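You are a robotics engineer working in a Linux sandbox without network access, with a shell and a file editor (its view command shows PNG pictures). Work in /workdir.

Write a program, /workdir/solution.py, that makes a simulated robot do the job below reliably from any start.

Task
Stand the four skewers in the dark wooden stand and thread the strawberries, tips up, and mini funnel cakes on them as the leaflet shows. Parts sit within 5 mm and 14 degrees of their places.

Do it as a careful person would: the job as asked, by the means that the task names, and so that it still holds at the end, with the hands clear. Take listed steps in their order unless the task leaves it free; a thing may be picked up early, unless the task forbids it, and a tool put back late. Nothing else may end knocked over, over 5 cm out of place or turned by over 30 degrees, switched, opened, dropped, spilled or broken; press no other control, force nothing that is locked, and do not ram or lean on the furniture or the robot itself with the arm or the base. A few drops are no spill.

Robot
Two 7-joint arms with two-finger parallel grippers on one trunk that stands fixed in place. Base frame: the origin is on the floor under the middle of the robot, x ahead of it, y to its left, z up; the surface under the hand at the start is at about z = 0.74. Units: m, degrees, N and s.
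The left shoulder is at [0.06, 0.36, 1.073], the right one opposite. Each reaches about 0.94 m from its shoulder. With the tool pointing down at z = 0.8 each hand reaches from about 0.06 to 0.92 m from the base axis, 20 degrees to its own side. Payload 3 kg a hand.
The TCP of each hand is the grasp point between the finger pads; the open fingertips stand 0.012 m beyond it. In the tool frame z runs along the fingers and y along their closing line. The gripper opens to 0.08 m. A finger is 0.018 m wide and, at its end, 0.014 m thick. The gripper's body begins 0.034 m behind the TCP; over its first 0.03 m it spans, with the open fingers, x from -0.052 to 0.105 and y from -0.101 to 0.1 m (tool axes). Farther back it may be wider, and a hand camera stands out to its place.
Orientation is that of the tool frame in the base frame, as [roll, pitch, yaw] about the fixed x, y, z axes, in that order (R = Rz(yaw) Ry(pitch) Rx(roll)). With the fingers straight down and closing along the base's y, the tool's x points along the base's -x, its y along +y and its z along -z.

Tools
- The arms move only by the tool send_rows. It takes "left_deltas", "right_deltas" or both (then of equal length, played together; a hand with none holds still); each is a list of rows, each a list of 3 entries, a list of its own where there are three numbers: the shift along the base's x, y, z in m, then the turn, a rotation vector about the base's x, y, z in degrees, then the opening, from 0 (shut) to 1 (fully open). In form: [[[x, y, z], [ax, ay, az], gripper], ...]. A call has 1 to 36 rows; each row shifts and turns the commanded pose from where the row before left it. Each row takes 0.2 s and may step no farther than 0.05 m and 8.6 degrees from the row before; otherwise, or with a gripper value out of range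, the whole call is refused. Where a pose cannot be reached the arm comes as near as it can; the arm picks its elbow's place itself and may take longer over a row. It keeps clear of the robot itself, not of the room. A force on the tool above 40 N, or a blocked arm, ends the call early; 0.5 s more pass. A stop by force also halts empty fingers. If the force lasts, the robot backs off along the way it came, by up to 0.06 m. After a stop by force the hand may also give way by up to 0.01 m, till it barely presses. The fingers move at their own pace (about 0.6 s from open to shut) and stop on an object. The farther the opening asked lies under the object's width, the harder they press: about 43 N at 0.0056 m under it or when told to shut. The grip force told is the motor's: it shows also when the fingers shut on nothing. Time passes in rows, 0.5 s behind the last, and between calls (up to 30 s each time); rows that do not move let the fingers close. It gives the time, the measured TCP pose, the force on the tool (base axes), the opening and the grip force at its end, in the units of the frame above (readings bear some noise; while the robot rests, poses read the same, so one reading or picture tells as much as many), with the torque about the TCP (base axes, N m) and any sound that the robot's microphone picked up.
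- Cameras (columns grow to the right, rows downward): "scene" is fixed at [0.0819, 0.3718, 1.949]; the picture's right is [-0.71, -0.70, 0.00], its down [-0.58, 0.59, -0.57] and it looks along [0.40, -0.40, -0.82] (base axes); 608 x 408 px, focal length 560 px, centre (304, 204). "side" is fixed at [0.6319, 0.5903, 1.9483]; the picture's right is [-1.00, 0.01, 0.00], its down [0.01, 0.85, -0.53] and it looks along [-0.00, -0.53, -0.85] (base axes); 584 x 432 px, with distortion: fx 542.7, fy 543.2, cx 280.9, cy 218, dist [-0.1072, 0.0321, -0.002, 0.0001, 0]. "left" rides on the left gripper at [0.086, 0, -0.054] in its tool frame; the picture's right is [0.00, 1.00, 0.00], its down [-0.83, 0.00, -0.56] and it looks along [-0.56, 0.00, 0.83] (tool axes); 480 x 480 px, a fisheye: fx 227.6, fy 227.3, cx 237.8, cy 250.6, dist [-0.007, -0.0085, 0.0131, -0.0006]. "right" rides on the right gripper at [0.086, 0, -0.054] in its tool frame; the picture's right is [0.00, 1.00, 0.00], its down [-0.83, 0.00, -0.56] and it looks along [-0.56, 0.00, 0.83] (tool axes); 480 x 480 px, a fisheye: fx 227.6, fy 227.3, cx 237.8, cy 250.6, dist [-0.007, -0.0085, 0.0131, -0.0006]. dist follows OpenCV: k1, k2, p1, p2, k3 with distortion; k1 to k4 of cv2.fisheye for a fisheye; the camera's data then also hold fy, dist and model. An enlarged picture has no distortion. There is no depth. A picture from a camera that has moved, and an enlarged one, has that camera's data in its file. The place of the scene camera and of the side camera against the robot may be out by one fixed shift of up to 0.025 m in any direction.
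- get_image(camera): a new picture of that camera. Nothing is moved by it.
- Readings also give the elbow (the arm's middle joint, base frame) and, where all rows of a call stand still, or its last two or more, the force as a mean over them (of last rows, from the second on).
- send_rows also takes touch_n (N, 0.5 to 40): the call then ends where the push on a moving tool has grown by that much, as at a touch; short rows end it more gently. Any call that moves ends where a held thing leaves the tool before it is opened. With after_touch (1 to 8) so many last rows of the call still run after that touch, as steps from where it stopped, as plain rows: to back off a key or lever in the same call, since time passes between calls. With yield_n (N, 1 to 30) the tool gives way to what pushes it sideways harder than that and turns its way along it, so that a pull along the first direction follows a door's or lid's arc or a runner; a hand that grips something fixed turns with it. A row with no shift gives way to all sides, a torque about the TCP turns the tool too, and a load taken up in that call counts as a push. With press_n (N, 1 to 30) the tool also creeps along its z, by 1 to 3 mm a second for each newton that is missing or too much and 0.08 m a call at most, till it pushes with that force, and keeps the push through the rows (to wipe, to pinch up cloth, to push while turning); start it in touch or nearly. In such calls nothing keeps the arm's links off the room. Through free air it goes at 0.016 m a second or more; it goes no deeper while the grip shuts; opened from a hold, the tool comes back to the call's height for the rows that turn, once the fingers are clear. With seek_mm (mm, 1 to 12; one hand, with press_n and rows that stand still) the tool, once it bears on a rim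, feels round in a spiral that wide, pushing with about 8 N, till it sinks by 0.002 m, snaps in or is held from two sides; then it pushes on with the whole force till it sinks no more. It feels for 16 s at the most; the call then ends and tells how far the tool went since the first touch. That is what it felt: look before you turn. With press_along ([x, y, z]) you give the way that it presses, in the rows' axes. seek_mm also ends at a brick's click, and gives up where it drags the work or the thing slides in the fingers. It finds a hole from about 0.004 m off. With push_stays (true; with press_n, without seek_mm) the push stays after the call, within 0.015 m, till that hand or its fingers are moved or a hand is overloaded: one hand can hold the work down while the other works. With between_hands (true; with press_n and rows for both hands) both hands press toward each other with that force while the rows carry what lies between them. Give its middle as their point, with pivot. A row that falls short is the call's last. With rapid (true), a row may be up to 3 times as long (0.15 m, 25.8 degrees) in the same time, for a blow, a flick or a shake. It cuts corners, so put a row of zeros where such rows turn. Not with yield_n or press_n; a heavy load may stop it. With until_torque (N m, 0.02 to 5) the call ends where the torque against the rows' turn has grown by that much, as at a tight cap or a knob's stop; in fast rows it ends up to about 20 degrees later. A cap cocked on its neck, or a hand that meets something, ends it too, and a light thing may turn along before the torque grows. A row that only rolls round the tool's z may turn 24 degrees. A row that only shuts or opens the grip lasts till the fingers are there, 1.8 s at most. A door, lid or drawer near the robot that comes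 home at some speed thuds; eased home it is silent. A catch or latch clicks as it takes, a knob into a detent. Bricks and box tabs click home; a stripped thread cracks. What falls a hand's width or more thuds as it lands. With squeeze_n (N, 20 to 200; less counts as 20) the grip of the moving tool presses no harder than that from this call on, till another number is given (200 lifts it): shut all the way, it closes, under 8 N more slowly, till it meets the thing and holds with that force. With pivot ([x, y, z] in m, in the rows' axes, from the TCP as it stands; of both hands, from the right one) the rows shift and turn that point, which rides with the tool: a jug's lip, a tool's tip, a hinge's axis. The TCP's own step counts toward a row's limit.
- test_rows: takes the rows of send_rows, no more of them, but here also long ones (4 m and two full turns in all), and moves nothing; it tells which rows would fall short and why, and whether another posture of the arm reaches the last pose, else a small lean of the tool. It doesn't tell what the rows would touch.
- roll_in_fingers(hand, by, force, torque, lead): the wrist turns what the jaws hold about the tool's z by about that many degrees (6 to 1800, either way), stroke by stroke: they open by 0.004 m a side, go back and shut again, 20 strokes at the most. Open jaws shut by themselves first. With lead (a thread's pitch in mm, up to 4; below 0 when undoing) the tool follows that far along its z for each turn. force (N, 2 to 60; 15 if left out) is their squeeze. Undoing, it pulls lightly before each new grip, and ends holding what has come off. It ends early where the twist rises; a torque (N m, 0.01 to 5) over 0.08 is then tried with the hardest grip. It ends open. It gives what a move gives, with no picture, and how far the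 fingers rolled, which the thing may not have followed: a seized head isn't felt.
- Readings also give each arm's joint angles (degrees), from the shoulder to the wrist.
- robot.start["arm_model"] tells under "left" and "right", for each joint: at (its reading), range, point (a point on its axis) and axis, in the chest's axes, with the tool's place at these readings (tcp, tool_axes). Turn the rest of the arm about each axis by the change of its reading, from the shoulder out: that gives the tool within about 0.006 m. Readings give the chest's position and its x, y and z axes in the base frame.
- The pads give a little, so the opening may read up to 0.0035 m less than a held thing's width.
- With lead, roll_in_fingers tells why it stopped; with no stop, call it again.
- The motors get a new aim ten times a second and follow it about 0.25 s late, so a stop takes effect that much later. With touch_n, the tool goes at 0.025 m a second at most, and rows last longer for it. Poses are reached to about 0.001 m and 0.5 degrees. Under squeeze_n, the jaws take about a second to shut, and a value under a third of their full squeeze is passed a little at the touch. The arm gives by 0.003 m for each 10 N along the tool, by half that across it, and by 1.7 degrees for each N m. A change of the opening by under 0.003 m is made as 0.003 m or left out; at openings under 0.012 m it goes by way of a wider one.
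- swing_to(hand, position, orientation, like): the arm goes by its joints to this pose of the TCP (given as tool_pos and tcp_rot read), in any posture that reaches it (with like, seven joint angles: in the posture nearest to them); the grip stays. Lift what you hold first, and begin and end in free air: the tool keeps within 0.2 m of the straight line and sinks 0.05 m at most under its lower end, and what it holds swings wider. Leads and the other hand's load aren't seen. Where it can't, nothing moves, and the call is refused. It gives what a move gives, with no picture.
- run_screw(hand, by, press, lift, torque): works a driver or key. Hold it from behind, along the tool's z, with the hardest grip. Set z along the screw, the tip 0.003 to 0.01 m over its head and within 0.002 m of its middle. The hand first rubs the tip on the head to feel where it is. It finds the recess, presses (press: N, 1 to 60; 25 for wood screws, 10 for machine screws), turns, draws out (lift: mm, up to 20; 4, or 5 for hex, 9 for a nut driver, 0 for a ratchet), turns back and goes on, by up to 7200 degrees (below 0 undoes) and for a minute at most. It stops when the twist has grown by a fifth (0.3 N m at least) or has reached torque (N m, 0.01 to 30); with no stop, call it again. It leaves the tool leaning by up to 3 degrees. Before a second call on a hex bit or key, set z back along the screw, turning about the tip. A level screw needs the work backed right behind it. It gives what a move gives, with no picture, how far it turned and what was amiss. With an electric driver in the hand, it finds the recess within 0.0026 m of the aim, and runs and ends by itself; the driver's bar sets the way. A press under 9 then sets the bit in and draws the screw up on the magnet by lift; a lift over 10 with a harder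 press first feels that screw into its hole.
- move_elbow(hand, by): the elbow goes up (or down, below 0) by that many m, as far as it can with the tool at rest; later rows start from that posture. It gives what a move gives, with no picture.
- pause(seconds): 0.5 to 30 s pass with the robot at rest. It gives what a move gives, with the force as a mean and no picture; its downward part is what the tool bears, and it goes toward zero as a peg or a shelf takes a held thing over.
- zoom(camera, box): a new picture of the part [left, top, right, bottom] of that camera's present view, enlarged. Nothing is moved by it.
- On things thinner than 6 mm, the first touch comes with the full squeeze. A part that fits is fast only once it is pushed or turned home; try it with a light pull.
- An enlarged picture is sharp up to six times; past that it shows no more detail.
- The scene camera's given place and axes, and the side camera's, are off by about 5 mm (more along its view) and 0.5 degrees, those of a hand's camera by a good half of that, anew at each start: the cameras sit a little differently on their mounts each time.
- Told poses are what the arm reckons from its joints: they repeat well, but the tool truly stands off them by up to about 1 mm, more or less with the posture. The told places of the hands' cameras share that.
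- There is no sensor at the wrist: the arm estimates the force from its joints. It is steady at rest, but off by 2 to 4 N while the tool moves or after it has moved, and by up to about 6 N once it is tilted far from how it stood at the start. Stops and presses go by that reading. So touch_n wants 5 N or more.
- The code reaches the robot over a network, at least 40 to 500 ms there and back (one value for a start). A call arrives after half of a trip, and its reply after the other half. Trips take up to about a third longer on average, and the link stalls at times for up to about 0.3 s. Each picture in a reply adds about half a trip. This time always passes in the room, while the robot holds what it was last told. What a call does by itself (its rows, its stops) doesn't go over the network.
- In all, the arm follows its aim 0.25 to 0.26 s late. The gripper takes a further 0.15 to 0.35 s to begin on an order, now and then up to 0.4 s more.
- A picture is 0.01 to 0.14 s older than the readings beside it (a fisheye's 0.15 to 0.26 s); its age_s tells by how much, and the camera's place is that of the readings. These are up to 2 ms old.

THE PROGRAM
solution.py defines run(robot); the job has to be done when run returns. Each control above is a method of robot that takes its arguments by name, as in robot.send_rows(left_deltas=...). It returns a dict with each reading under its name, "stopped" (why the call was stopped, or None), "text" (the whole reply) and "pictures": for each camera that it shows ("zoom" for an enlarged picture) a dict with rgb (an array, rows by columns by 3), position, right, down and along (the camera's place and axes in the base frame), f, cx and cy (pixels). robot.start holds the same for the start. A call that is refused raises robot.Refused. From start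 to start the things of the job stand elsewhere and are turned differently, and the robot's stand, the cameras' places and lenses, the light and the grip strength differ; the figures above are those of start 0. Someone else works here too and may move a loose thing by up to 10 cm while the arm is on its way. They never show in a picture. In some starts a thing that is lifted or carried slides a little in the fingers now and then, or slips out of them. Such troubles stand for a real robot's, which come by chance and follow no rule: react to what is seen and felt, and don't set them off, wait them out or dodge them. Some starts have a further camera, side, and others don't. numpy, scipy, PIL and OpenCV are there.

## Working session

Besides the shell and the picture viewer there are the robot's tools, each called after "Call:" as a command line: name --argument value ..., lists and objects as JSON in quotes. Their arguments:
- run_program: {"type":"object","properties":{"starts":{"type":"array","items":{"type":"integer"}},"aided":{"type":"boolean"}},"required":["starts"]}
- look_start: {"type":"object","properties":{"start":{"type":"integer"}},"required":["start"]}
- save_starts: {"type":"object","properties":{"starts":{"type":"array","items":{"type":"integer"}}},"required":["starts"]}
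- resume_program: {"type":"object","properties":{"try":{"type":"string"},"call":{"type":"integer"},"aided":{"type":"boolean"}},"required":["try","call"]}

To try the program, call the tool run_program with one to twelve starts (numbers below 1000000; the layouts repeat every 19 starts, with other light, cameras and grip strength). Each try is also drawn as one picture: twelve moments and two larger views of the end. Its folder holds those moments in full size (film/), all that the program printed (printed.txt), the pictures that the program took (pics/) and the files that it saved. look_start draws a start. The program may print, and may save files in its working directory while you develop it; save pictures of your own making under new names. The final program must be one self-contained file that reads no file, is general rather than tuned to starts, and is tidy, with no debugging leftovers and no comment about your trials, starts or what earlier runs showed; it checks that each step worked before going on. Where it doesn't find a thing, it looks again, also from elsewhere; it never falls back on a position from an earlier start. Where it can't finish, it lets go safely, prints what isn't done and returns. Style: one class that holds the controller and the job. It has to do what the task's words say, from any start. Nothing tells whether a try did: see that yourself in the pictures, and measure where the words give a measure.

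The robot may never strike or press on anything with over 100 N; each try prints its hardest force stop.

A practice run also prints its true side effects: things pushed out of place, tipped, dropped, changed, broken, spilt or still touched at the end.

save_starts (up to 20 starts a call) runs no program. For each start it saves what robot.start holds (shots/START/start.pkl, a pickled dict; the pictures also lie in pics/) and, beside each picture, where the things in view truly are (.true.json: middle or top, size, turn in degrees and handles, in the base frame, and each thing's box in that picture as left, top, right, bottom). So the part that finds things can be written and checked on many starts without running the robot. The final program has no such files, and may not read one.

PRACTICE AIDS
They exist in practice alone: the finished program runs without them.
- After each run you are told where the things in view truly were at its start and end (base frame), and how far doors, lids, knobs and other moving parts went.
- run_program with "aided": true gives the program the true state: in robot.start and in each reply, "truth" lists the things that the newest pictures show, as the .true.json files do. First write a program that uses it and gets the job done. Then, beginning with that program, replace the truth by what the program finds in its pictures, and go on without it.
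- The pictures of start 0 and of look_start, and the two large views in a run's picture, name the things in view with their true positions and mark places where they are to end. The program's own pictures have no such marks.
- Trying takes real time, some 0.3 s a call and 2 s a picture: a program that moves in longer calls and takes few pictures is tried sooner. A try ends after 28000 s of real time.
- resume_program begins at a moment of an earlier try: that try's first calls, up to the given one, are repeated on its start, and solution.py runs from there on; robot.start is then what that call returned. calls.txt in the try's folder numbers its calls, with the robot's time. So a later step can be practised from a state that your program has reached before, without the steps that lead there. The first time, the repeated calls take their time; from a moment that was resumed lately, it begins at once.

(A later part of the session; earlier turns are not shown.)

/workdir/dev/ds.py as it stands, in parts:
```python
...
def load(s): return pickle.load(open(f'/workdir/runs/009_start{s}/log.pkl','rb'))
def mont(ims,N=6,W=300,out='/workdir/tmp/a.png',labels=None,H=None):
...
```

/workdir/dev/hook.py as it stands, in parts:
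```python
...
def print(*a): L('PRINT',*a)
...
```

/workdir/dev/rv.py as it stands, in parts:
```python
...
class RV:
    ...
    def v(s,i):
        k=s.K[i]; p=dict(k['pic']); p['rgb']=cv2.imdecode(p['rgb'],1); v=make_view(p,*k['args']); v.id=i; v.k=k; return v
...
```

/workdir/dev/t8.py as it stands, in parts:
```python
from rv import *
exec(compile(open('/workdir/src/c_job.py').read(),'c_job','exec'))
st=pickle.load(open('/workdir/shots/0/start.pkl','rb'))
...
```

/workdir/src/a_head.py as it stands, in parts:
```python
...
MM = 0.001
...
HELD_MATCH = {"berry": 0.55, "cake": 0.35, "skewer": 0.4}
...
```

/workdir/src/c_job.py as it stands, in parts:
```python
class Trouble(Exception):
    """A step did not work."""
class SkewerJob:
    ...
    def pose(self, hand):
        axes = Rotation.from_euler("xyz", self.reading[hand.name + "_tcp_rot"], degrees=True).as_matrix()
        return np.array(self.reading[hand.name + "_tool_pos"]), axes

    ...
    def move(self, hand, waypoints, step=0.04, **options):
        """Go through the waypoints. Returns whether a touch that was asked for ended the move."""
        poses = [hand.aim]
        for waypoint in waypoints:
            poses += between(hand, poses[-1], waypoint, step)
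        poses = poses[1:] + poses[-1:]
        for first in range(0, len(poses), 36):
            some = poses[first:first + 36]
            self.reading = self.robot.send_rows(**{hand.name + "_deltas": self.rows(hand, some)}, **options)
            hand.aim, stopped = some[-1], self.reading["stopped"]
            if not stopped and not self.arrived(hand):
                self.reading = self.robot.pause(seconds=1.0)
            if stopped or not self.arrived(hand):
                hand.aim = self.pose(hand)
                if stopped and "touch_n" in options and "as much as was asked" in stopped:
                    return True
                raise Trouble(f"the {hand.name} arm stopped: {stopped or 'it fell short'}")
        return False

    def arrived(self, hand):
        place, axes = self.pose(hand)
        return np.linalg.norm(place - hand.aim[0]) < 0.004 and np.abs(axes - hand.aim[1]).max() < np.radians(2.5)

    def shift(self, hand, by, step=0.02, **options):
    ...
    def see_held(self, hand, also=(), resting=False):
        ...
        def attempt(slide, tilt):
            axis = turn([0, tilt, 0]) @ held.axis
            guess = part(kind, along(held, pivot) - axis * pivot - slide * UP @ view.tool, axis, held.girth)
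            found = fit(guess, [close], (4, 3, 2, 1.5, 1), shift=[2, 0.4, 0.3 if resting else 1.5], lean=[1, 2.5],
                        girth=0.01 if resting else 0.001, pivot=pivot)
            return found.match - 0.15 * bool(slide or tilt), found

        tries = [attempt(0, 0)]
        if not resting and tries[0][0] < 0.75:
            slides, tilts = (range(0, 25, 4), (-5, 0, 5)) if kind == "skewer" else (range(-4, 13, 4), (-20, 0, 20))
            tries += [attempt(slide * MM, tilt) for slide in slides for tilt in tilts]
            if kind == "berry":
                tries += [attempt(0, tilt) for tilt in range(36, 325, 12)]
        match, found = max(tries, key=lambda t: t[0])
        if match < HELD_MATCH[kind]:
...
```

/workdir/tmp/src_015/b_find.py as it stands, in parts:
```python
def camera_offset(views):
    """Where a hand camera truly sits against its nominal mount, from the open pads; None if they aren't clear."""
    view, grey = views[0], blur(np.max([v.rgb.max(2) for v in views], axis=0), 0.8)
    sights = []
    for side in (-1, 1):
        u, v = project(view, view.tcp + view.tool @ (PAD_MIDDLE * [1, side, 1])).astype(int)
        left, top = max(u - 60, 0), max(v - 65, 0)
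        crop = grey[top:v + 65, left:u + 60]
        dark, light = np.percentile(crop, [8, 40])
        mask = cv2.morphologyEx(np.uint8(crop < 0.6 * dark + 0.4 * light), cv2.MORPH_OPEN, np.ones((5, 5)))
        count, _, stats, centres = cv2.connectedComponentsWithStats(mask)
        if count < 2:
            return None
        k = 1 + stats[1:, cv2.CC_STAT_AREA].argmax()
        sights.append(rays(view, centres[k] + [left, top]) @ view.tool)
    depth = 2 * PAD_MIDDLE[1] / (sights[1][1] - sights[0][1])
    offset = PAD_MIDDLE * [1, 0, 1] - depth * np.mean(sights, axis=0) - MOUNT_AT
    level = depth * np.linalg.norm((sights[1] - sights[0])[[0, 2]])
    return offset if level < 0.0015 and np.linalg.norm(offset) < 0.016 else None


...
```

Call:
run_program --starts '[41,46,38,52,4,5]' --aided true

```text
start 41: the program ran to its end; ended at 437 s after 370 calls; force stops 0; side effects: none; picture: runs/022_start41/film.png
truly, at the start (base frame, m): bamboo skewer middle [0.55, 0.075, 0.818], turned -90.0 degrees; cored strawberry middle [0.592, 0.445, 0.756], turned -7.0 degrees; mini funnel cake middle [0.472, -0.238, 0.748], turned 162.0 degrees; cored strawberry middle [0.558, 0.166, 0.769], turned -137.0 degrees; bamboo skewer middle [0.55, 0.005, 0.818], turned -90.0 degrees; mini funnel cake middle [0.573, -0.35, 0.76], turned -94.0 degrees; cored strawberry middle [0.582, 0.29, 0.769], turned 159.0 degrees; mini funnel cake middle [0.592, -0.487, 0.748], turned -79.0 degrees; bamboo skewer middle [0.55, -0.065, 0.818], turned -90.0 degrees; mini funnel cake middle [0.608, -0.246, 0.76], turned 80.0 degrees; cored strawberry middle [0.733, 0.371, 0.769], turned 167.0 degrees; mini funnel cake middle [0.78, -0.38, 0.76], turned 33.0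 degrees; bamboo skewer middle [0.55, -0.135, 0.818], turned -90.0 degrees; cored strawberry middle [0.652, 0.308, 0.769], turned 33.0 degrees; mini funnel cake middle [0.78, -0.273, 0.76], turned -48.0 degrees; cored strawberry middle [0.659, 0.38, 0.769], turned 17.0 degrees
truly, at the end (base frame, m): bamboo skewer middle [0.55, 0.071, 0.818], turned -90.0 degrees; cored strawberry middle [0.592, 0.445, 0.756], turned -7.0 degrees; mini funnel cake middle [0.472, -0.238, 0.748], turned 162.0 degrees; cored strawberry middle [0.563, 0.23, 0.768], turned 43.0 degrees; bamboo skewer middle [0.55, 0.005, 0.818], turned -90.0 degrees; mini funnel cake middle [0.573, -0.35, 0.76], turned -94.0 degrees; cored strawberry middle [0.549, 0.35, 0.768], turned -121.0 degrees; mini funnel cake middle [0.592, -0.487, 0.748], turned -79.0 degrees; bamboo skewer middle [0.55, -0.065, 0.818], turned -90.0 degrees; mini funnel cake middle [0.608, -0.246, 0.76], turned 80.0 degrees; cored strawberry middle [0.733, 0.371, 0.769], turned 167.0 degrees; mini funnel cake middle [0.78, -0.38, 0.76], turned 33.0 degrees; bamboo skewer middle [0.55, -0.135, 0.818], turned -90.0 degrees; cored strawberry middle [0.678, 0.209, 0.768], turned 20.0 degrees; mini funnel cake middle [0.78, -0.273, 0.76], turned -48.0 degrees; cored strawberry middle [0.793, 0.331, 0.769], turned 11.0 degrees

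start 46: the program ran to its end; ended at 636 s after 390 calls; force stops 0; side effects: none; picture: runs/022_start46/film.png
truly, at the start (base frame, m): bamboo skewer middle [0.55, -0.125, 0.818], turned -90.0 degrees; cored strawberry middle [0.604, 0.079, 0.769], turned 176.0 degrees; mini funnel cake middle [0.507, -0.441, 0.76], turned -32.0 degrees; cored strawberry middle [0.457, -0.011, 0.756], turned -100.0 degrees; bamboo skewer middle [0.55, -0.195, 0.818], turned -90.0 degrees; mini funnel cake middle [0.556, -0.516, 0.76], turned -90.0 degrees; cored strawberry middle [0.601, 0.181, 0.769], turned 134.0 degrees; mini funnel cake middle [0.582, -0.675, 0.755], turned 55.0 degrees; bamboo skewer middle [0.55, -0.265, 0.818], turned -90.0 degrees; mini funnel cake middle [0.684, -0.512, 0.76], turned 126.0 degrees; cored strawberry middle [0.629, 0.024, 0.769], turned 170.0 degrees; mini funnel cake middle [0.788, -0.54, 0.76], turned 31.0 degrees; bamboo skewer middle [0.55, -0.335, 0.818], turned -90.0 degrees; cored strawberry middle [0.79, 0.029, 0.769], turned -150.0 degrees; mini funnel cake middle [0.724, -0.622, 0.76], turned 162.0 degrees; cored strawberry middle [0.69, 0.087, 0.769], turned 50.0 degrees
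truly, at the end (base frame, m): bamboo skewer middle [0.55, -0.125, 0.818], turned -90.0 degrees; cored strawberry middle [0.592, 0.195, 0.768], turned -55.0 degrees; mini funnel cake middle [0.507, -0.441, 0.76], turned -32.0 degrees; cored strawberry middle [0.457, -0.011, 0.756], turned -100.0 degrees; bamboo skewer middle [0.55, -0.195, 0.818], turned -90.0 degrees; mini funnel cake middle [0.556, -0.516, 0.76], turned -90.0 degrees; cored strawberry middle [0.51, 0.102, 0.768], turned 174.0 degrees; mini funnel cake middle [0.582, -0.676, 0.755], turned 55.0 degrees; bamboo skewer middle [0.55, -0.265, 0.818], turned -90.0 degrees; mini funnel cake middle [0.684, -0.512, 0.76], turned 126.0 degrees; cored strawberry middle [0.622, 0.056, 0.768], turned -119.0 degrees; mini funnel cake middle [0.788, -0.54, 0.76], turned 31.0 degrees; bamboo skewer middle [0.55, -0.335, 0.818], turned -90.0 degrees; cored strawberry middle [0.79, 0.029, 0.769], turned -150.0 degrees; mini funnel cake middle [0.724, -0.622, 0.76], turned 162.0 degrees; cored strawberry middle [0.541, 0.029, 0.768], turned -58.0 degrees

start 38: the program ran to its end; ended at 495 s after 390 calls; force stops 0; side effects: none; picture: runs/022_start38/film.png
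truly, at the start (base frame, m): bamboo skewer middle [0.6, -0.075, 0.818], turned -90.0 degrees; cored strawberry middle [0.533, 0.02, 0.763], turned -136.0 degrees; mini funnel cake middle [0.516, -0.332, 0.748], turned -106.0 degrees; cored strawberry middle [0.621, 0.041, 0.769], turned 99.0 degrees; bamboo skewer middle [0.6, -0.145, 0.818], turned -90.0 degrees; mini funnel cake middle [0.588, -0.445, 0.76], turned -175.0 degrees; cored strawberry middle [0.64, 0.246, 0.769], turned -172.0 degrees; mini funnel cake middle [0.652, -0.533, 0.76], turned -157.0 degrees; bamboo skewer middle [0.6, -0.215, 0.818], turned -90.0 degrees; mini funnel cake middle [0.666, -0.423, 0.76], turned 102.0 degrees; cored strawberry middle [0.842, 0.081, 0.769], turned 72.0 degrees; mini funnel cake middle [0.843, -0.496, 0.76], turned -36.0 degrees; bamboo skewer middle [0.6, -0.285, 0.818], turned -90.0 degrees; cored strawberry middle [0.683, 0.046, 0.769], turned -7.0 degrees; mini funnel cake middle [0.737, -0.597, 0.76], turned -48.0 degrees; cored strawberry middle [0.767, 0.141, 0.769], turned -138.0 degrees
truly, at the end (base frame, m): bamboo skewer middle [0.6, -0.075, 0.818], turned -90.0 degrees; cored strawberry middle [0.533, 0.02, 0.763], turned -136.0 degrees; mini funnel cake middle [0.516, -0.332, 0.748], turned -106.0 degrees; cored strawberry middle [0.467, 0.22, 0.756], turned 87.0 degrees; bamboo skewer middle [0.6, -0.145, 0.818], turned -90.0 degrees; mini funnel cake middle [0.588, -0.445, 0.76], turned -175.0 degrees; cored strawberry middle [0.611, 0.227, 0.769], turned -158.0 degrees; mini funnel cake middle [0.652, -0.533, 0.76], turned -157.0 degrees; bamboo skewer middle [0.6, -0.215, 0.818], turned -90.0 degrees; mini funnel cake middle [0.666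, -0.423, 0.76], turned 102.0 degrees; cored strawberry middle [0.842, 0.081, 0.769], turned 72.0 degrees; mini funnel cake middle [0.843, -0.496, 0.76], turned -36.0 degrees; bamboo skewer middle [0.6, -0.285, 0.818], turned -90.0 degrees; cored strawberry middle [0.62, 0.141, 0.768], turned 60.0 degrees; mini funnel cake middle [0.737, -0.597, 0.76], turned -48.0 degrees; cored strawberry middle [0.552, 0.094, 0.768], turned 114.0 degrees

start 52: the program ran to its end; ended at 487 s after 455 calls; force stops 0; side effects: none; picture: runs/022_start52/film.png
truly, at the start (base frame, m): bamboo skewer middle [0.55, 0.075, 0.818], turned -90.0 degrees; cored strawberry middle [0.594, 0.443, 0.756], turned -35.0 degrees; mini funnel cake middle [0.559, -0.214, 0.76], turned 30.0 degrees; cored strawberry middle [0.52, 0.136, 0.769], turned 70.0 degrees; bamboo skewer middle [0.55, 0.005, 0.818], turned -90.0 degrees; mini funnel cake middle [0.582, -0.36, 0.76], turned -13.0 degrees; cored strawberry middle [0.57, 0.194, 0.769], turned 90.0 degrees; mini funnel cake middle [0.605, -0.449, 0.76], turned -120.0 degrees; bamboo skewer middle [0.55, -0.065, 0.818], turned -90.0 degrees; mini funnel cake middle [0.785, -0.284, 0.76], turned -2.0 degrees; cored strawberry middle [0.679, 0.231, 0.769], turned -147.0 degrees; mini funnel cake middle [0.725, -0.356, 0.76], turned -105.0 degrees; bamboo skewer middle [0.55, -0.135, 0.818], turned -90.0 degrees; cored strawberry middle [0.774, 0.215, 0.769], turned 143.0 degrees; mini funnel cake middle [0.783, -0.449, 0.76], turned -55.0 degrees; cored strawberry middle [0.687, 0.298, 0.769], turned -44.0 degrees
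truly, at the end (base frame, m): bamboo skewer middle [0.55, 0.075, 0.818], turned -90.0 degrees; cored strawberry middle [0.594, 0.443, 0.756], turned -35.0 degrees; mini funnel cake middle [0.559, -0.214, 0.76], turned 30.0 degrees; cored strawberry middle [0.649, 0.363, 0.768], turned 73.0 degrees; bamboo skewer middle [0.55, 0.005, 0.818], turned -90.0 degrees; mini funnel cake middle [0.582, -0.36, 0.76], turned -13.0 degrees; cored strawberry middle [0.548, 0.251, 0.768], turned -88.0 degrees; mini funnel cake middle [0.605, -0.449, 0.76], turned -120.0 degrees; bamboo skewer middle [0.55, -0.065, 0.818], turned -90.0 degrees; mini funnel cake middle [0.785, -0.284, 0.76], turned -2.0 degrees; cored strawberry middle [0.531, 0.335, 0.769], turned -137.0 degrees; mini funnel cake middle [0.725, -0.356, 0.76], turned -105.0 degrees; bamboo skewer middle [0.55, -0.135, 0.818], turned -90.0 degrees; cored strawberry middle [0.774, 0.215, 0.769], turned 143.0 degrees; mini funnel cake middle [0.783, -0.449, 0.76], turned -55.0 degrees; cored strawberry middle [0.712, 0.279, 0.768], turned -174.0 degrees

start 4: the program ran to its end; ended at 714 s after 469 calls; force stops 0; side effects: none; picture: runs/022_start4/film.png
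truly, at the start (base frame, m): bamboo skewer middle [0.6, 0.025, 0.818], turned -90.0 degrees; cored strawberry middle [0.646, 0.238, 0.769], turned 170.0 degrees; mini funnel cake middle [0.578, -0.289, 0.76], turned 28.0 degrees; cored strawberry middle [0.52, 0.162, 0.757], turned -179.0 degrees; bamboo skewer middle [0.6, -0.045, 0.818], turned -90.0 degrees; mini funnel cake middle [0.652, -0.373, 0.76], turned -23.0 degrees; cored strawberry middle [0.566, 0.098, 0.769], turned -132.0 degrees; mini funnel cake middle [0.648, -0.474, 0.76], turned -90.0 degrees; bamboo skewer middle [0.6, -0.115, 0.818], turned -90.0 degrees; mini funnel cake middle [0.831, -0.359, 0.76], turned 70.0 degrees; cored strawberry middle [0.667, 0.303, 0.769], turned -28.0 degrees; mini funnel cake middle [0.74, -0.349, 0.76], turned -166.0 degrees; bamboo skewer middle [0.6, -0.185, 0.818], turned -90.0 degrees; cored strawberry middle [0.767, 0.175, 0.769], turned -101.0 degrees; mini funnel cake middle [0.772, -0.485, 0.76], turned 71.0 degrees; cored strawberry middle [0.789, 0.275, 0.769], turned 0.0 degrees
truly, at the end (base frame, m): bamboo skewer middle [0.6, 0.025, 0.818], turned -90.0 degrees; cored strawberry middle [0.579, 0.303, 0.768], turned 177.0 degrees; mini funnel cake middle [0.578, -0.289, 0.76], turned 28.0 degrees; cored strawberry middle [0.524, 0.171, 0.757], turned -172.0 degrees; bamboo skewer middle [0.6, -0.045, 0.818], turned -90.0 degrees; mini funnel cake middle [0.652, -0.373, 0.76], turned -23.0 degrees; cored strawberry middle [0.61, 0.241, 0.769], turned -101.0 degrees; mini funnel cake middle [0.648, -0.474, 0.76], turned -90.0 degrees; bamboo skewer middle [0.6, -0.115, 0.818], turned -90.0 degrees; mini funnel cake middle [0.831, -0.359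, 0.76], turned 70.0 degrees; cored strawberry middle [0.636, 0.173, 0.768], turned 117.0 degrees; mini funnel cake middle [0.74, -0.349, 0.76], turned -166.0 degrees; bamboo skewer middle [0.6, -0.185, 0.818], turned -90.0 degrees; cored strawberry middle [0.767, 0.175, 0.769], turned -101.0 degrees; mini funnel cake middle [0.772, -0.485, 0.76], turned 71.0 degrees; cored strawberry middle [0.789, 0.275, 0.769], turned 0.0 degrees

start 5: the program ran to its end; ended at 586 s after 483 calls; force stops 0; side effects: none; picture: runs/022_start5/film.png
truly, at the start (base frame, m): bamboo skewer middle [0.55, -0.025, 0.818], turned -90.0 degrees; cored strawberry middle [0.477, 0.129, 0.757], turned 139.0 degrees; mini funnel cake middle [0.472, -0.276, 0.748], turned -26.0 degrees; cored strawberry middle [0.525, 0.043, 0.769], turned 49.0 degrees; bamboo skewer middle [0.55, -0.095, 0.818], turned -90.0 degrees; mini funnel cake middle [0.574, -0.404, 0.76], turned -3.0 degrees; cored strawberry middle [0.596, 0.146, 0.769], turned 84.0 degrees; mini funnel cake middle [0.596, -0.555, 0.76], turned 159.0 degrees; bamboo skewer middle [0.55, -0.165, 0.818], turned -90.0 degrees; mini funnel cake middle [0.777, -0.443, 0.76], turned 3.0 degrees; cored strawberry middle [0.697, 0.091, 0.769], turned 111.0 degrees; mini funnel cake middle [0.7, -0.402, 0.76], turned 89.0 degrees; bamboo skewer middle [0.55, -0.235, 0.818], turned -90.0 degrees; cored strawberry middle [0.618, 0.075, 0.769], turned 57.0 degrees; mini funnel cake middle [0.794, -0.353, 0.76], turned 90.0 degrees; cored strawberry middle [0.779, 0.195, 0.769], turned 52.0 degrees
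truly, at the end (base frame, m): bamboo skewer middle [0.55, -0.025, 0.818], turned -90.0 degrees; cored strawberry middle [0.477, 0.129, 0.757], turned 139.0 degrees; mini funnel cake middle [0.472, -0.276, 0.748], turned -26.0 degrees; cored strawberry middle [0.525, 0.043, 0.769], turned 49.0 degrees; bamboo skewer middle [0.55, -0.095, 0.818], turned -90.0 degrees; mini funnel cake middle [0.574, -0.404, 0.76], turned -3.0 degrees; cored strawberry middle [0.577, 0.167, 0.768], turned 30.0 degrees; mini funnel cake middle [0.596, -0.555, 0.76], turned 159.0 degrees; bamboo skewer middle [0.55, -0.165, 0.818], turned -90.0 degrees; mini funnel cake middle [0.777, -0.443, 0.76], turned 3.0 degrees; cored strawberry middle [0.51, 0.227, 0.768], turned 155.0 degrees; mini funnel cake middle [0.7, -0.402, 0.76], turned 89.0 degrees; bamboo skewer middle [0.55, -0.235, 0.818], turned -90.0 degrees; cored strawberry middle [0.618, 0.075, 0.769], turned 57.0 degrees; mini funnel cake middle [0.794, -0.353, 0.76], turned 90.0 degrees; cored strawberry middle [0.434, 0.006, 0.756], turned -44.0 degrees
```

```bash
cd /workdir && for f in runs/022*/log.txt; do echo == $f; grep "EXP\|PRINT\|CRASH\|MOVEFAIL" $f | sed 's/  */ /g; s/EXP //' | cut -c1-150 | tr '\n' '|'; echo; done
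```

```text
== runs/022_start38/log.txt
 79.1 trouble Trouble('the berry is not where it was seen')| 173.5 trouble Trouble('the berry is not where it was seen')| 256.8 trouble Trouble('the berry is not where it was seen')| 366.9 hold 0.012 ok True f 1.5 tilt 106 -> 106 est 106| 406.9 hold 0.02 ok True f 1.3 tilt 106 -> 106 est 106| 457.2 hold 0.025 ok True f 1.1 tilt 106 -> 106 est 106| 470.8 trouble IndexError('list index out of range')|
== runs/022_start4/log.txt
 124.4 hold 0.012 ok True f 1.2 tilt 106 -> 106 est 104| 174.4 hold 0.02 ok True f 0.8 tilt 106 -> 106 est 104| 247.4 hold 0.025 ok True f 1.3 tilt 106 -> 105 est 104| 265.9 trouble IndexError('list index out of range')| 405.9 hold 0.025 ok True f 0.7 tilt 105 -> 105 est 103| 457.8 hold 0.012 ok True f 1.0 tilt 105 -> 105 est 103| 504.9 hold 0.02 ok True f 0.7 tilt 105 -> 105 est 103| 521.3 trouble IndexError('list index out of range')| 587.5 trouble Trouble('the berry is not seen between the fingers')| 686.9 trouble Trouble('the berry is not where it was seen')|
== runs/022_start41/log.txt
 69.3 trouble Trouble('the berry is not where it was seen')| 171.0 hold 0.025 ok True f 0.9 tilt 105 -> 105 est 105| 204.1 hold 0.012 ok True f 0.7 tilt 105 -> 105 est 107| 242.8 hold 0.02 ok True f 1.1 tilt 105 -> 105 est 103| 256.8 trouble IndexError('list index out of range')| 339.0 trouble Trouble('the berry is not where it was seen')| 416.1 trouble Trouble('the berry is not where it was seen')|
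== runs/022_start46/log.txt
 138.2 hold 0.012 ok True f 1.2 tilt 105 -> 105 est 104| 202.7 hold 0.02 ok True f 0.8 tilt 105 -> 106 est 106| 277.6 hold 0.025 ok True f 0.7 tilt 105 -> 105 est 107| 306.9 trouble IndexError('list index out of range')| 412.2 trouble Trouble('the berry is not where it was seen')| 511.6 trouble Trouble('the berry is not where it was seen')| 607.3 trouble Trouble('the berry is not where it was seen')|
== runs/022_start5/log.txt
 21.9 PRINT Setback: the left camera doesn't see the finger pads clearly| 97.5 trouble Trouble('the berry is not where it was seen')| 206.7 hold 0.025 ok True f 1.1 tilt 105 -> 105 est 101| 244.1 PRINT Setback: the berry has slid in the fingers| 247.4 hold 0.012 ok False f 0.6 tilt 105 -> 105 est 88| 294.6 hold 0.02 ok True f 0.9 tilt 105 -> 105 est 86| 309.4 trouble IndexError('list index out of range')| 350.0 MOVEFAIL left [618.9 80.2 770.8] (array([-20. , 1.2, 0. ]), np.float64(-93.54109874404274), np.float64(21.95062987086567)) at [619. 76.7 768.6]| 350.0 trouble Trouble('the left arm stopped: it fell short')| 455.8 hold 0.012 ok True f 1.3 tilt 105 -> 106 est 108| 494.2 hold 0.02 ok True f 0.6 tilt 105 -> 105 est 108| 544.4 PRINT Setback: the berry has slid in the fingers| 547.8 hold 0.025 ok False f 1.1 tilt 105 -> 105 est 91| 562.8 trouble IndexError('list index out of range')|
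== runs/022_start52/log.txt
 81.5 PRINT Setback: the berry is not seen between the fingers| 84.7 PRINT Setback: the berry is not seen between the fingers| 84.7 hold 0.012 ok False f 0.1 tilt 105 -> 180 est 105| 97.3 skip 180| 103.2 skip 180| 108.8 trouble IndexError('list index out of range')| 175.9 skip 180| 187.1 skip 180| 192.9 skip 180| 198.5 trouble IndexError('list index out of range')| 270.4 trouble Trouble('the berry is not where it was seen')| 373.7 hold 0.012 ok True f 1.0 tilt 106 -> 106 est 97| 408.0 hold 0.02 ok True f 0.2 tilt 106 -> 106 est 103| 452.3 hold 0.025 ok True f 0.5 tilt 106 -> 105 est 101| 463.8 trouble IndexError('list index out of range')|
```

```bash
cd /workdir && f() { sed 's/  */ /g; s/\[ /[/g; s/ \]/]/g; s/ g[01]\.[0-9]*//; s/array//g; s/np.float64//g' | cut -c1-${1:-230}; }; grep -B8 -A1 MOVEFAIL runs/022_start5/log.txt | f 900; echo; grep -B7 "587.5.*trouble" runs/022_start4/log.txt | f; echo; grep -h "held " runs/022_start5/log.txt | f 150; grep -B6 -m1 PRINT runs/022_start52/log.txt | f
```

```text
 309.4 empty 
 309.4 survey 
 331.8 survey b698,92:0.91 b620,76:0.88 b578,172:0.65 b526,44:0.46 b478,132:0.44 b438,8:0.31 c576,-404:0.65 c704,-402:0.57 c790,-356:0.55 c598,-554:0.54 c472,-276:0.51 c776,-446:0.50 s550,-94:0.91 s552,-236:0.87 s550,-24:0.84 s550,-164:0.73 s760,-338:0.14 holes [692. -130. 786.] [([4.1, -0.9, 0.]), ([0.6, 3.6, 2.2])]
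 331.8 measure berry[620. 76. 752.] ax[0. 0. 57.3] m0.92
 338.5 fit [97, 99, 101] berry[619. 75.4 752.6] ax[-0.1 2.5 57.2] m0.73 moved [-0. -0. 0.1] err[1. 1.1 0.6] tilt 0
 338.5 fit [97, 99, 101] berry[619.2 76.2 752.] ax[0. 0. 57.3] m0.71 moved [0.2 0. 0.] err[1.2 1.2 0.] tilt 0
 338.5 pick 
 344.4 fit [103] berry[619.2 75.7 752.] ax[-0. 0. 57.3] m0.57 moved [-0. -0.5 -0.] err[1.2 0.7 -0.] tilt 0
 350.0 MOVEFAIL left [618.9 80.2 770.8] (([-20. , 1.2, 0.]), (-93.54109874404274), (21.95062987086567)) at [619. 76.7 768.6] (([-19.8, 1.2, 0.]), (-93.50000000998106), (21.624206197602746)) [14.2, 40.4, 11.4, 111.5, 28.1, 24.6, -96.1] [3.9, 1.5, 1.4] .0, 19.8, 86.5] ; left_force: [3.9, 1.5, 1.4] ; left_mean force: [3.83, 1.49, 1.34] ; left_ft_torque: [0.1, 0.08, -0.15] ; left_grip_width: 0.0499 ; left_grip_force: 0.0 ; left_joint angles: [14.2, 40.4, 11.4, 111.5, 28.1, 24.6, -96.1] ; left_elbow: [0.3139, 0.2789, 1.2608] ; right_tool_pos: [0.4191, -0.4403, 1.0794] ; right_tcp_rot: [180.0, 0.1, 180.0] ; right_force: [-0.2, -0.5, 0.1] ; right_mean force: [-0.19, -0.45, 0.11] ; right_ft_torque: [0.07, -0.16, 0.02] ; right_grip_width: 0.08 ; right_grip_force: 0.1 ; right_joint angles: [8.0, -34.4, -18.7, 148.8, -11.6, 64.6, -2.6] ; right_elbow: [-0.0489, -0.4019, 1.378] ; chest position: [0.0
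 350.0 EXP trouble Trouble('the left arm stopped: it fell short')

 559.9 fit [121, 123, 125] berry[520.6 161.5 740.] ax[-0. -0. 57.3] m0.65 moved [0.1 -0.1 0.] err[0.6 -0.5 0.] tilt 0
 559.9 pick 
 564.9 fit [127] berry[519.4 161.2 740.] ax[-0. -0. 57.3] m0.60 moved [-1.1 -0.3 -0.] err[-0.6 -0.8 -0.] tilt 0
 570.2 grip (([518.1, 161.1, 757.6]), [-1.7, -0.5, 1.5])
 584.8 grip 10 42.5/42.1:0.0 38.1/38.2:0.1 0.1 0.4 0.5 41.2/41.0:0.1 37.0/37.4:0.8 1.3 1.3 1.1
 584.8 held 128 berry[5.9 0. 17.] ax[-19.9 0. -53.7] m0.89 first 0.89 d [1.1 0. 0.1] gf 1.1 w 0.0374 err[-1.8 0.1 -0.4] tilt 0
 587.5 held 129 berry[6. 0. -1.4] ax[-15.4 0.1 55.2] m0.44 first 0.36 d [1.5 0. 13.8] gf 0.1 w 0.0371 err[-2.8 -10.5 15.8] tilt 0
 587.5 EXP trouble Trouble('the berry is not seen between the fingers')

 78.9 held 32 berry[4.9 0.1 17.2] ax[-19.6 0. -53.8] m0.81 first 0.81 d [0.4 0.1 0.] gf 0.8 w 0.0362 err[-0.2 0.4 -0.1] tilt 0
 80.6 held 33 berry[4.7 0.1 18.] ax[-20.9 0. -53.4] m0.92 first 0.92 d [-0.5 0.1 1.] gf 0.3 w 0.0362 err[-0.2 -0. -1.1] tilt 0
 146.9 held 53 berry[4.6 0.1 17.2] ax[-20.1 0.1 -53.6] m0.92 first 0.92 d [0.3 0.1 0.1] gf 0.9 w 0.0374 err[-0.6 1.9 -0.1] tilt 0
 148.6 held 54 berry[4.2 0.2 17.5] ax[-20.4 0.1 -53.5] m0.93 first 0.93 d [-0.5 0.1 0.4] gf 1.0 w 0.0374 err[-0.3 1.4 -0.5] tilt 0
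 201.8 held 62 berry[25. 0.1 -2.3] ax[-57.1 0. 4.6] m0.84 first 0.84 d [-0.4 0.1 -0.] gf 0.7 w 0.0357 err[1. 1.3 -0.3] tilt 105
 203.6 held 63 berry[25. 0.2 -2.2] ax[-57.1 0. 4.5] m0.88 first 0.88 d [-0. 0.1 0.] gf 1.0 w 0.0357 err[1.7 0.9 -0.4] tilt 105
 206.7 held 64 berry[24.9 0.2 -2.2] ax[-57.1 0. 4.3] m0.87 first 0.87 d [-0. 0.1 0.] gf 0.8 w 0.0357 err[1.7 0.8 -0.5] tilt 105
 242.3 held 72 berry[12.2 -0. -2.1] ax[-56.5 -0. 9.7] m0.78 first 0.78 d [0.1 -0. 0.] gf 0.7 w 0.0377 err[1.8 2.3 -0.4] tilt 105
 244.1 held 73 berry[14.1 0.1 -0.7] ax[-56.5 0.1 -9.5] m0.92 first 0.68 d [1.9 0.2 -4.3] gf 0.3 w 0.0377 err[2.7 3.4 3.7] tilt 105
 247.4 held 74 berry[13.7 0.2 0.1] ax[-56.5 0.1 -9.3] m0.92 first 0.92 d [-0.5 0.1 0.9] gf 0.5 w 0.0377 err[2.5 2.1 3.1] tilt 105
 289.5 held 82 berry[21.6 0. -3.] ax[-56.5 -0. 9.6] m0.73 first 0.73 d [0.4 0. 0.] gf 0.9 w 0.0371 err[1.7 0.9 -0.2] tilt 105
 291.2 held 83 berry[21.4 0.1 -2.5] ax[-56.5 -0. 9.5] m0.73 first 0.73 d [-0.2 0.1 0.4] gf 1.3 w 0.0371 err[1.5 1.2 -0.7] tilt 105
 294.6 held 84 berry[23.5 0.3 -1.] ax[-56.5 0.1 -9.4] m0.91 first 0.74 d [2. 0.2 -4.1] gf 1.0 w 0.0371 err[2.7 2.2 3.6] tilt 105
 409.2 held 117 berry[6.1 0.1 16.4] ax[-20.5 0.1 -53.5] m0.93 first 0.93 d [0.4 0.1 0.1] gf 0.5 w 0.0362 err[-0. 2. 0.] tilt 0
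 410.9 held 118 berry[6. 0.1 16.9] ax[-21.5 0.1 -53.1] m0.88 first 0.88 d [-0.4 0. 0.6] gf 0.7 w 0.0362 err[-0.1 1. -0.5] tilt 0
 450.9 held 126 berry[-10.8 0.2 -2.9] ax[55.4 0.2 14.7] m0.87 first 0.87 d [1.5 0.2 0.1] gf 1.8 w 0.0377 err[-0.7 -0. 0.8] tilt 105
 452.7 held 127 berry[-11.3 0.3 -2.2] ax[55.4 0.3 14.6] m0.91 first 0.91 d [-0.4 0.2 0.6] gf 1.2 w 0.0377 err[0.3 0.8 0.] tilt 105
 455.8 held 128 berry[-11.7 0.4 -1.9] ax[55.4 0.5 14.5] m0.94 first 0.94 d [-0.4 0.1 0.3] gf 1.4 w 0.0377 err[0.7 1.1 -0.3] tilt 106
 488.9 held 136 berry[20.3 0.1 -4.1] ax[-55.4 -0. 14.7] m0.74 first 0.74 d [0.2 0.1 0.] gf 0.9 w 0.0377 err[2.3 0.3 0.9] tilt 105
 490.8 held 137 berry[19.9 0.1 -2.9] ax[-55.4 -0. 14.6] m0.70 first 0.70 d [-0.4 0. 1.2] gf 0.5 w 0.0377 err[1.5 0.3 -0.6] tilt 105
 494.2 held 138 berry[18.8 0.2 -2.3] ax[-55.4 -0. 14.5] m0.82 first 0.82 d [-1.1 0. 0.5] gf 1.0 w 0.0377 err[0.6 -0.3 -1.2] tilt 105
 542.6 held 146 berry[24.9 0.1 -6.4] ax[-55.4 -0. 14.7] m0.72 first 0.72 d [0.3 0.1 0.] gf 1.4 w 0.0362 err[2.8 0.7 1.5] tilt 105
 544.4 held 147 berry[23.4 0.2 1.1] ax[-57.1 -0. -5.2] m0.79 first 0.63 d [-1.9 0.1 1.5] gf 1.1 w 0.0362 err[0.9 0.1 -0.8] tilt 105
 547.8 held 148 berry[22.9 0.3 1.3] ax[-57.1 -0. -5.2] m0.86 first 0.86 d [-0.6 0.1 0.3] gf 1.0 w 0.0362 err[0.5 -0.2 -1.1] tilt 105
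 66.6 pick 
 70.4 fit [34] berry[524.4 349.6 772.2] ax[35.5 -42.5 -14.6] m0.70 moved [-0.4 0.9 -0.] err[-1.1 -0. -0.1] tilt 105
 74.2 grip (([533. , 342.2, 768.6]), [1.9, 0.9, 0.7])
 79.8 grip 5 42.5/42.0:0.0 38.0/38.0:0.2 0.7 0.8 0.2
 79.8 held 35 berry[11.5 0. -2.8] ax[-56.4 -0. 10.2] m0.92 first 0.92 d [0. 0. -0.] gf 0.2 w 0.038 err[-0.8 0.6 0.3] tilt 106
 81.5 held 36 berry[-2.8 0.1 -9.6] ax[27.1 0.1 50.5] m0.50 first 0.25 d [10.5 0.1 5.1] gf 0.0 w 0.038 err[-9.4 11.1 24.9] tilt 180
 81.5 PRINT Setback: the berry is not seen between the fingers
```

```bash
cd /workdir && head -5 runs/022_start5/log.txt | cut -c1-250; python3 dev/rv.py W330 N4 raw 022_start5 10-12 25; python3 - <<'E'
import pickle
st=pickle.load(open('shots/0/start.pkl','rb'))
for h in ('left','right'):
    m=st['arm_model'][h]; print(h,[ (j['range']) for j in (m['joints'] if 'joints' in m else m)] )
E
```

```text
   0.0 survey 
  21.9 PRINT Setback: the left camera doesn't see the finger pads clearly
  21.9 survey 
  43.9   survey b698,92:0.92 b620,76:0.92 b598,148:0.91 b782,194:0.75 b526,44:0.55 b478,132:0.46 c574,-404:0.64 c704,-404:0.54 c790,-360:0.53 c598,-554:0.53 c472,-276:0.50 c776,-446:0.49 s550,-164:0.78 s550,-234:0.66 s548,-94:0.48 s548,-22:0.31 s756,
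  43.9 measure berry[598. 148. 752.] ax[ 0.   0.  57.3] g1.000 m0.91Traceback (most recent call last):
  File "<stdin>", line 4, in <module>
TypeError: string indices must be integers, not 'str'
```

View /workdir/tmp/a.png

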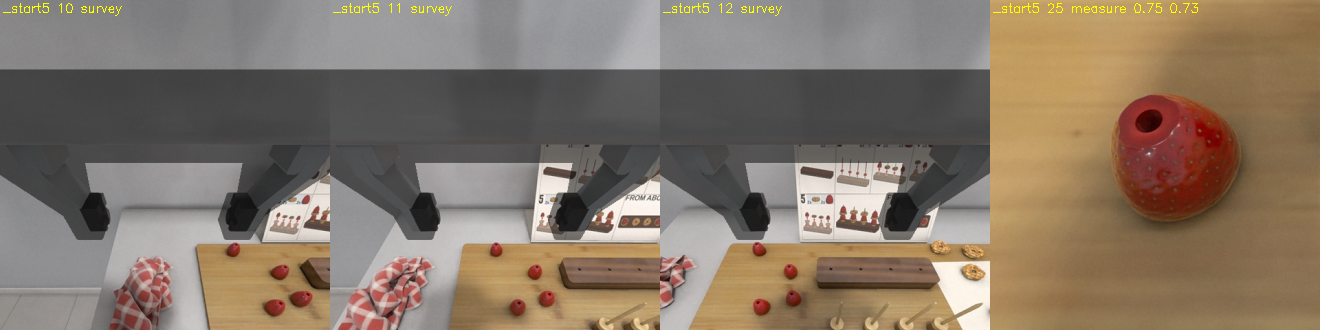

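```bash
cd /workdir/dev && cat > t9.py <<'E'
from rv import *
import inspect
src=open('/workdir/src/b_find.py').read().replace("    return offset if level < 0.0015","    DBG.append((level*1000,offset*1000))\n    return offset if level < 0.0015").replace("        k = 1 + stats[1:, cv2.CC_STAT_AREA].argmax()\n        sights","        k = 1 + stats[1:, cv2.CC_STAT_AREA].argmax(); IM.append(np.hstack([crop*2,mask*100+(_==k)*150])); AR.append(stats[k,4])\n        sights")
exec(src); DBG=[];IM=[];AR=[]
for run in sorted(glob.glob('/workdir/runs/02[2-9]*')+glob.glob('/workdir/runs/015*')):
    R=RV(run.split('/')[-1]); ids=[i for i,k in R.K.items() if i<25 and k['tag']=='survey' and not np.any(k['args'][1])]
    for g in range(0,len(ids),1):
        pass
    groups=[[1,2,3],[10,11,12]]+([[22-9,0,0]] if 0 else [])
    for g in groups:
        V=[R.v(i) for i in g]; n=len(IM); r=camera_offset(V); print(run[-11:],V[0].rgb.shape[:2],round(V[0].f),'level %.2f'%DBG[-1][0],DBG[-1][1],AR[-2:],r is None)
        if DBG[-1][0]<0.6: del IM[n:]
mont(IM,4,300,H=170)
E
python3 t9.py; cd ..; python3 - <<'E'
import pickle
st=pickle.load(open('shots/0/start.pkl','rb'))
print(str(st['arm_model']['left'])[:900])
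E
```

```text
015_start38 (480, 480) 222 level 0.17 [-2.  -0.6  4.6] [np.int32(2057), np.int32(2006)] False
015_start38 (480, 480) 222 level 0.24 [-3.6  2.5 -0.2] [np.int32(1954), np.int32(1864)] False
015_start40 (480, 480) 222 level 0.02 [-0.  -0.7 -0. ] [np.int32(1812), np.int32(1837)] False
015_start40 (480, 480) 222 level 0.41 [3.7 1.2 1.3] [np.int32(1791), np.int32(1766)] False
015_start41 (480, 480) 222 level 0.64 [-3.9  1.1  0.9] [np.int32(1951), np.int32(1864)] False
015_start41 (480, 480) 222 level 0.09 [ 0.2  3.1 -1.5] [np.int32(1836), np.int32(1668)] False
015_start45 (480, 480) 222 level 0.38 [-1.  -1.1  3.7] [np.int32(2001), np.int32(1895)] False
015_start45 (480, 480) 222 level 0.18 [-6.2  1.7  5.3] [np.int32(2249), np.int32(2176)] False
015_start46 (480, 480) 222 level 0.35 [-1.5  0.4  3.9] [np.int32(2045), np.int32(2012)] False
015_start46 (480, 480) 222 level 0.62 [ 1.3 -1.3 -1.6] [np.int32(1680), np.int32(1743)] False
015_start52 (480, 480) 222 level 0.40 [ 1.  -0.2  3. ] [np.int32(1944), np.int32(1926)] False
015_start52 (480, 480) 222 level 0.58 [ 3.4  2.4 -5.2] [np.int32(1693), np.int32(1472)] False
022_start38 (480, 480) 222 level 0.16 [-2.  -0.6  4.6] [np.int32(2057), np.int32(2006)] False
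022_start38 (480, 480) 222 level 0.26 [-3.6  2.5 -0.3] [np.int32(1949), np.int32(1873)] False
/022_start4 (480, 480) 222 level 0.07 [-1.2  0.4  1.9] [np.int32(1953), np.int32(1907)] False
/022_start4 (480, 480) 222 level 0.26 [1.5 0.5 1.2] [np.int32(1893), np.int32(1843)] False
022_start41 (480, 480) 222 level 0.64 [-3.9  1.1  0.9] [np.int32(1953), np.int32(1863)] False
022_start41 (480, 480) 222 level 0.17 [ 0.1  3.1 -1.4] [np.int32(1857), np.int32(1665)] False
022_start46 (480, 480) 222 level 0.35 [-1.5  0.4  3.9] [np.int32(2043), np.int32(2011)] False
022_start46 (480, 480) 222 level 0.62 [ 1.3 -1.3 -1.6] [np.int32(1679), np.int32(1743)] False
/022_start5 (480, 480) 222 level 0.05 [ 4.1 -0.9  0.1] [np.int32(1758), np.int32(1725)] False
/022_start5 (480, 480) 222 level 3.31 [-0.9  4.9  4.7] [np.int32(2676), np.int32(1796)] True
022_start52 (480, 480) 222 level 0.41 [ 1.  -0.2  3. ] [np.int32(1945), np.int32(1926)] False
022_start52 (480, 480) 222 level 0.68 [ 3.3  2.5 -5.1] [np.int32(1709), np.int32(1467)] False
{'at': [13.1, -1.67, 5.47, 115.4, 0.17, 66.28, 18.57], 'range': [[-164.0, 164.0], [-99.0, 99.0], [-164.0, 164.0], [6.0, 174.0], [-164.0, 164.0], [-33.0, 179.0], [-209.0, 119.0]], 'point': [[0.06, 0.36, 0.0], [0.06, 0.36, 0.0], [0.051, 0.3621, 0.3159], [0.1292, 0.3358, 0.3183], [0.494, 0.2135, 0.2392], [0.494, 0.2135, 0.2392], [0.5774, 0.1856, 0.1322]], 'axis': [[0.0, 0.0, -1.0], [0.2266, 0.974, 0.0], [0.0284, -0.0066, -0.9996], [0.3184, 0.9479, 0.0028], [-0.8681, 0.2904, 0.4025], [0.3173, 0.9483, 0.0001], [0.0003, -0.0002, 1.0]], 'slides': [False, False, False, False, False, False, False], 'tcp': [0.5773, 0.1856, 0.0322], 'tool_axes': [[-1.0, -0.0012, 0.0003], [-0.0012, 1.0, 0.0002], [-0.0003, 0.0002, -1.0]]}
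```

View /workdir/tmp/a.png

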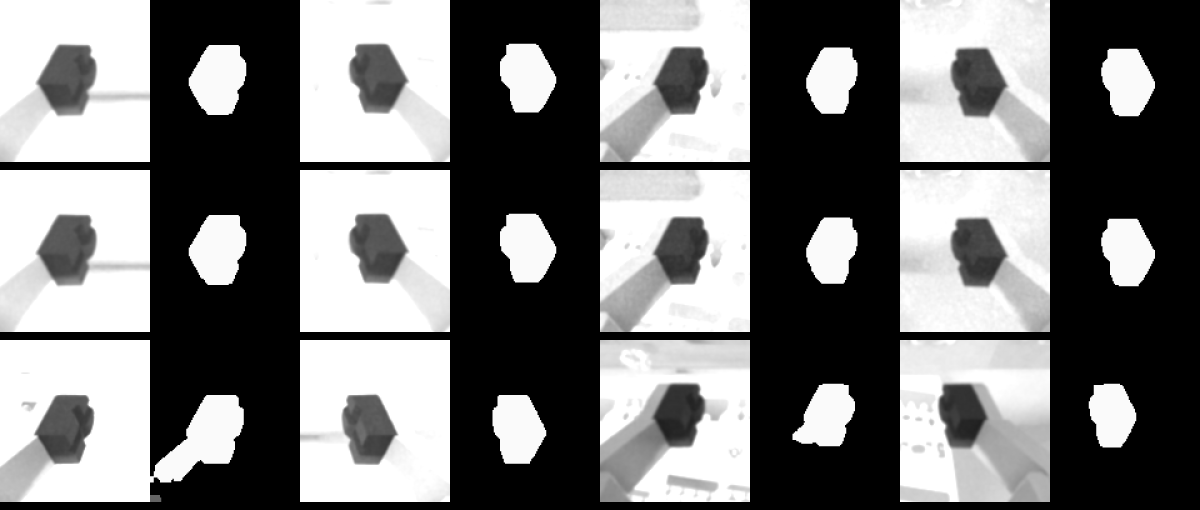

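```bash
cd /workdir && python3 - <<'E'
def sub(f,a,b):
    s=open(f).read(); assert s.count(a)==1,(f,a); open(f,'w').write(s.replace(a,b))
F,J,H='src/b_find.py','src/c_job.py','src/a_head.py'
sub(F,'''        dark, light = np.percentile(crop, [8, 40])
        mask = cv2.morphologyEx(np.uint8(crop < 0.6 * dark + 0.4 * light), cv2.MORPH_OPEN, np.ones((5, 5)))
''','''        # The pad's edge lies where the darkest pixels' brightness climbs fastest.
        levels = np.log(np.percentile(crop, np.arange(8, 17, 0.25)) + 1)
        edge = np.exp(levels[2 + (levels[4:] - levels[:-4]).argmax()]) - 1
        mask = cv2.morphologyEx(np.uint8(crop < edge), cv2.MORPH_OPEN, np.ones((5, 5)))
''')
sub(J,'''            if not stopped and not self.arrived(hand):
                self.reading = self.robot.pause(seconds=1.0)
            if stopped or not self.arrived(hand):
                hand.aim = self.pose(hand)
                if stopped and "touch_n" in options and "as much as was asked" in stopped:
                    return True
                raise Trouble(f"the {hand.name} arm stopped: {stopped or 'it fell short'}")
        return False

    def arrived(self, hand):
        place, axes = self.pose(hand)
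        return np.linalg.norm(place - hand.aim[0]) < 0.004 and np.abs(axes - hand.aim[1]).max() < np.radians(2.5)
''','''            if not stopped and self.miss(hand) > 0.002:
                self.reading = self.robot.pause(seconds=0.6)
            miss = self.miss(hand)
            if stopped or miss > 0.002:
                hand.aim = self.pose(hand)
            if stopped and "touch_n" in options and "as much as was asked" in stopped:
                return True
            if stopped or miss > 0.006:
                raise Trouble(f"the {hand.name} arm stopped: {stopped or 'it fell short'}")
        return False

    def miss(self, hand):
        """How far the hand is from where it was sent; a turn counts by what it does 0.1 m from the TCP."""
        place, axes = self.pose(hand)
        return max(np.linalg.norm(place - hand.aim[0]), 0.1 * np.abs(axes - hand.aim[1]).max())
''')
sub(J,'''            return found.match - 0.15 * bool(slide or tilt), found

        tries = [attempt(0, 0)]
        if not resting and tries[0][0] < 0.75:
            slides, tilts = (range(0, 25, 4), (-5, 0, 5)) if kind == "skewer" else (range(-4, 13, 4), (-20, 0, 20))
            tries += [attempt(slide * MM, tilt) for slide in slides for tilt in tilts]
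            if kind == "berry":
                tries += [attempt(0, tilt) for tilt in range(36, 325, 12)]
''','''            return found.match - (0.06 if kind == "skewer" else 0.15) * bool(slide or tilt), found

        tries = [attempt(0, 0)]
        if not resting and kind == "skewer":
            tries += [attempt(slide * MM, tilt) for slide in range(0, 25, 4) for tilt in (-5, 0, 5)]
        elif not resting and tries[0][0] < HELD_MATCH[kind] + 0.05:
            tries += [attempt(slide * MM, tilt) for slide in range(-4, 13, 4) for tilt in (-20, 0, 20)]
            tries += [attempt(0, tilt) for tilt in range(36, 325, 12) if kind == "berry"]
''')
E
cd dev; sed -i 's/if DBG\[-1\]\[0\]<0.6/if DBG[-1][0]<0.7/' t9.py; python3 t9.py | sed 's/np.int32//g'
```

```text
015_start38 (480, 480) 222 level 0.15 [-1.9 -0.6  4.5] [(1989), (1982)] False
015_start38 (480, 480) 222 level 0.12 [-3.6  2.4 -0.3] [(1925), (1821)] False
015_start40 (480, 480) 222 level 0.03 [-0.  -0.7 -0. ] [(1782), (1823)] False
015_start40 (480, 480) 222 level 0.26 [3.7 1.2 1.2] [(1709), (1709)] False
015_start41 (480, 480) 222 level 0.61 [-3.9  1.1  0.9] [(1943), (1827)] False
015_start41 (480, 480) 222 level 0.56 [ 0.3  2.9 -1.9] [(1583), (1632)] False
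015_start45 (480, 480) 222 level 0.27 [-1.7 -1.1  3.2] [(1657), (1696)] False
015_start45 (480, 480) 222 level 0.15 [-6.8  1.6  4.7] [(1969), (1926)] False
015_start46 (480, 480) 222 level 0.41 [-1.5  0.4  3.9] [(2021), (2019)] False
015_start46 (480, 480) 222 level 0.69 [ 1.3 -1.4 -1.7] [(1592), (1708)] False
015_start52 (480, 480) 222 level 0.42 [ 1.  -0.2  3. ] [(1939), (1901)] False
015_start52 (480, 480) 222 level 0.19 [ 4.   2.  -6.1] [(1399), (1400)] False
022_start38 (480, 480) 222 level 0.09 [-2.  -0.6  4.5] [(1981), (1982)] False
022_start38 (480, 480) 222 level 0.17 [-3.6  2.4 -0.3] [(1904), (1862)] False
/022_start4 (480, 480) 222 level 0.05 [-1.2  0.4  1.8] [(1948), (1901)] False
/022_start4 (480, 480) 222 level 0.09 [1.6 0.4 1.1] [(1826), (1825)] False
022_start41 (480, 480) 222 level 0.61 [-3.9  1.1  0.9] [(1943), (1827)] False
022_start41 (480, 480) 222 level 0.56 [ 0.2  2.9 -1.9] [(1582), (1631)] False
022_start46 (480, 480) 222 level 0.37 [-1.5  0.4  3.9] [(2016), (2019)] False
022_start46 (480, 480) 222 level 0.70 [ 1.3 -1.4 -1.7] [(1591), (1707)] False
/022_start5 (480, 480) 222 level 0.13 [ 4.1 -1.  -0.1] [(1629), (1675)] False
/022_start5 (480, 480) 222 level 0.07 [1.3 3.1 1.4] [(1824), (1751)] False
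022_start52 (480, 480) 222 level 0.43 [ 1.  -0.2  3. ] [(1940), (1901)] False
022_start52 (480, 480) 222 level 0.19 [ 4.   2.  -6.1] [(1399), (1400)] FalseTraceback (most recent call last):
  File "/workdir/dev/t9.py", line 13, in <module>
    mont(IM,4,300,H=170)
    ~~~~^^^^^^^^^^^^^^^^
  File "/workdir/dev/ds.py", line 15, in mont
    while len(T)%N: T.append(np.zeros_like(T[0]))
          ~~~~~~^~
ZeroDivisionError: integer modulo by zero
```

```bash
cd /workdir/dev; sed -i "s/if DBG\[-1\]\[0\]<0.7: del/if run[-2:] not in ('45','52') or '022' in run: del/" t9.py; python3 t9.py >/dev/null
```

```text
(no output)
```

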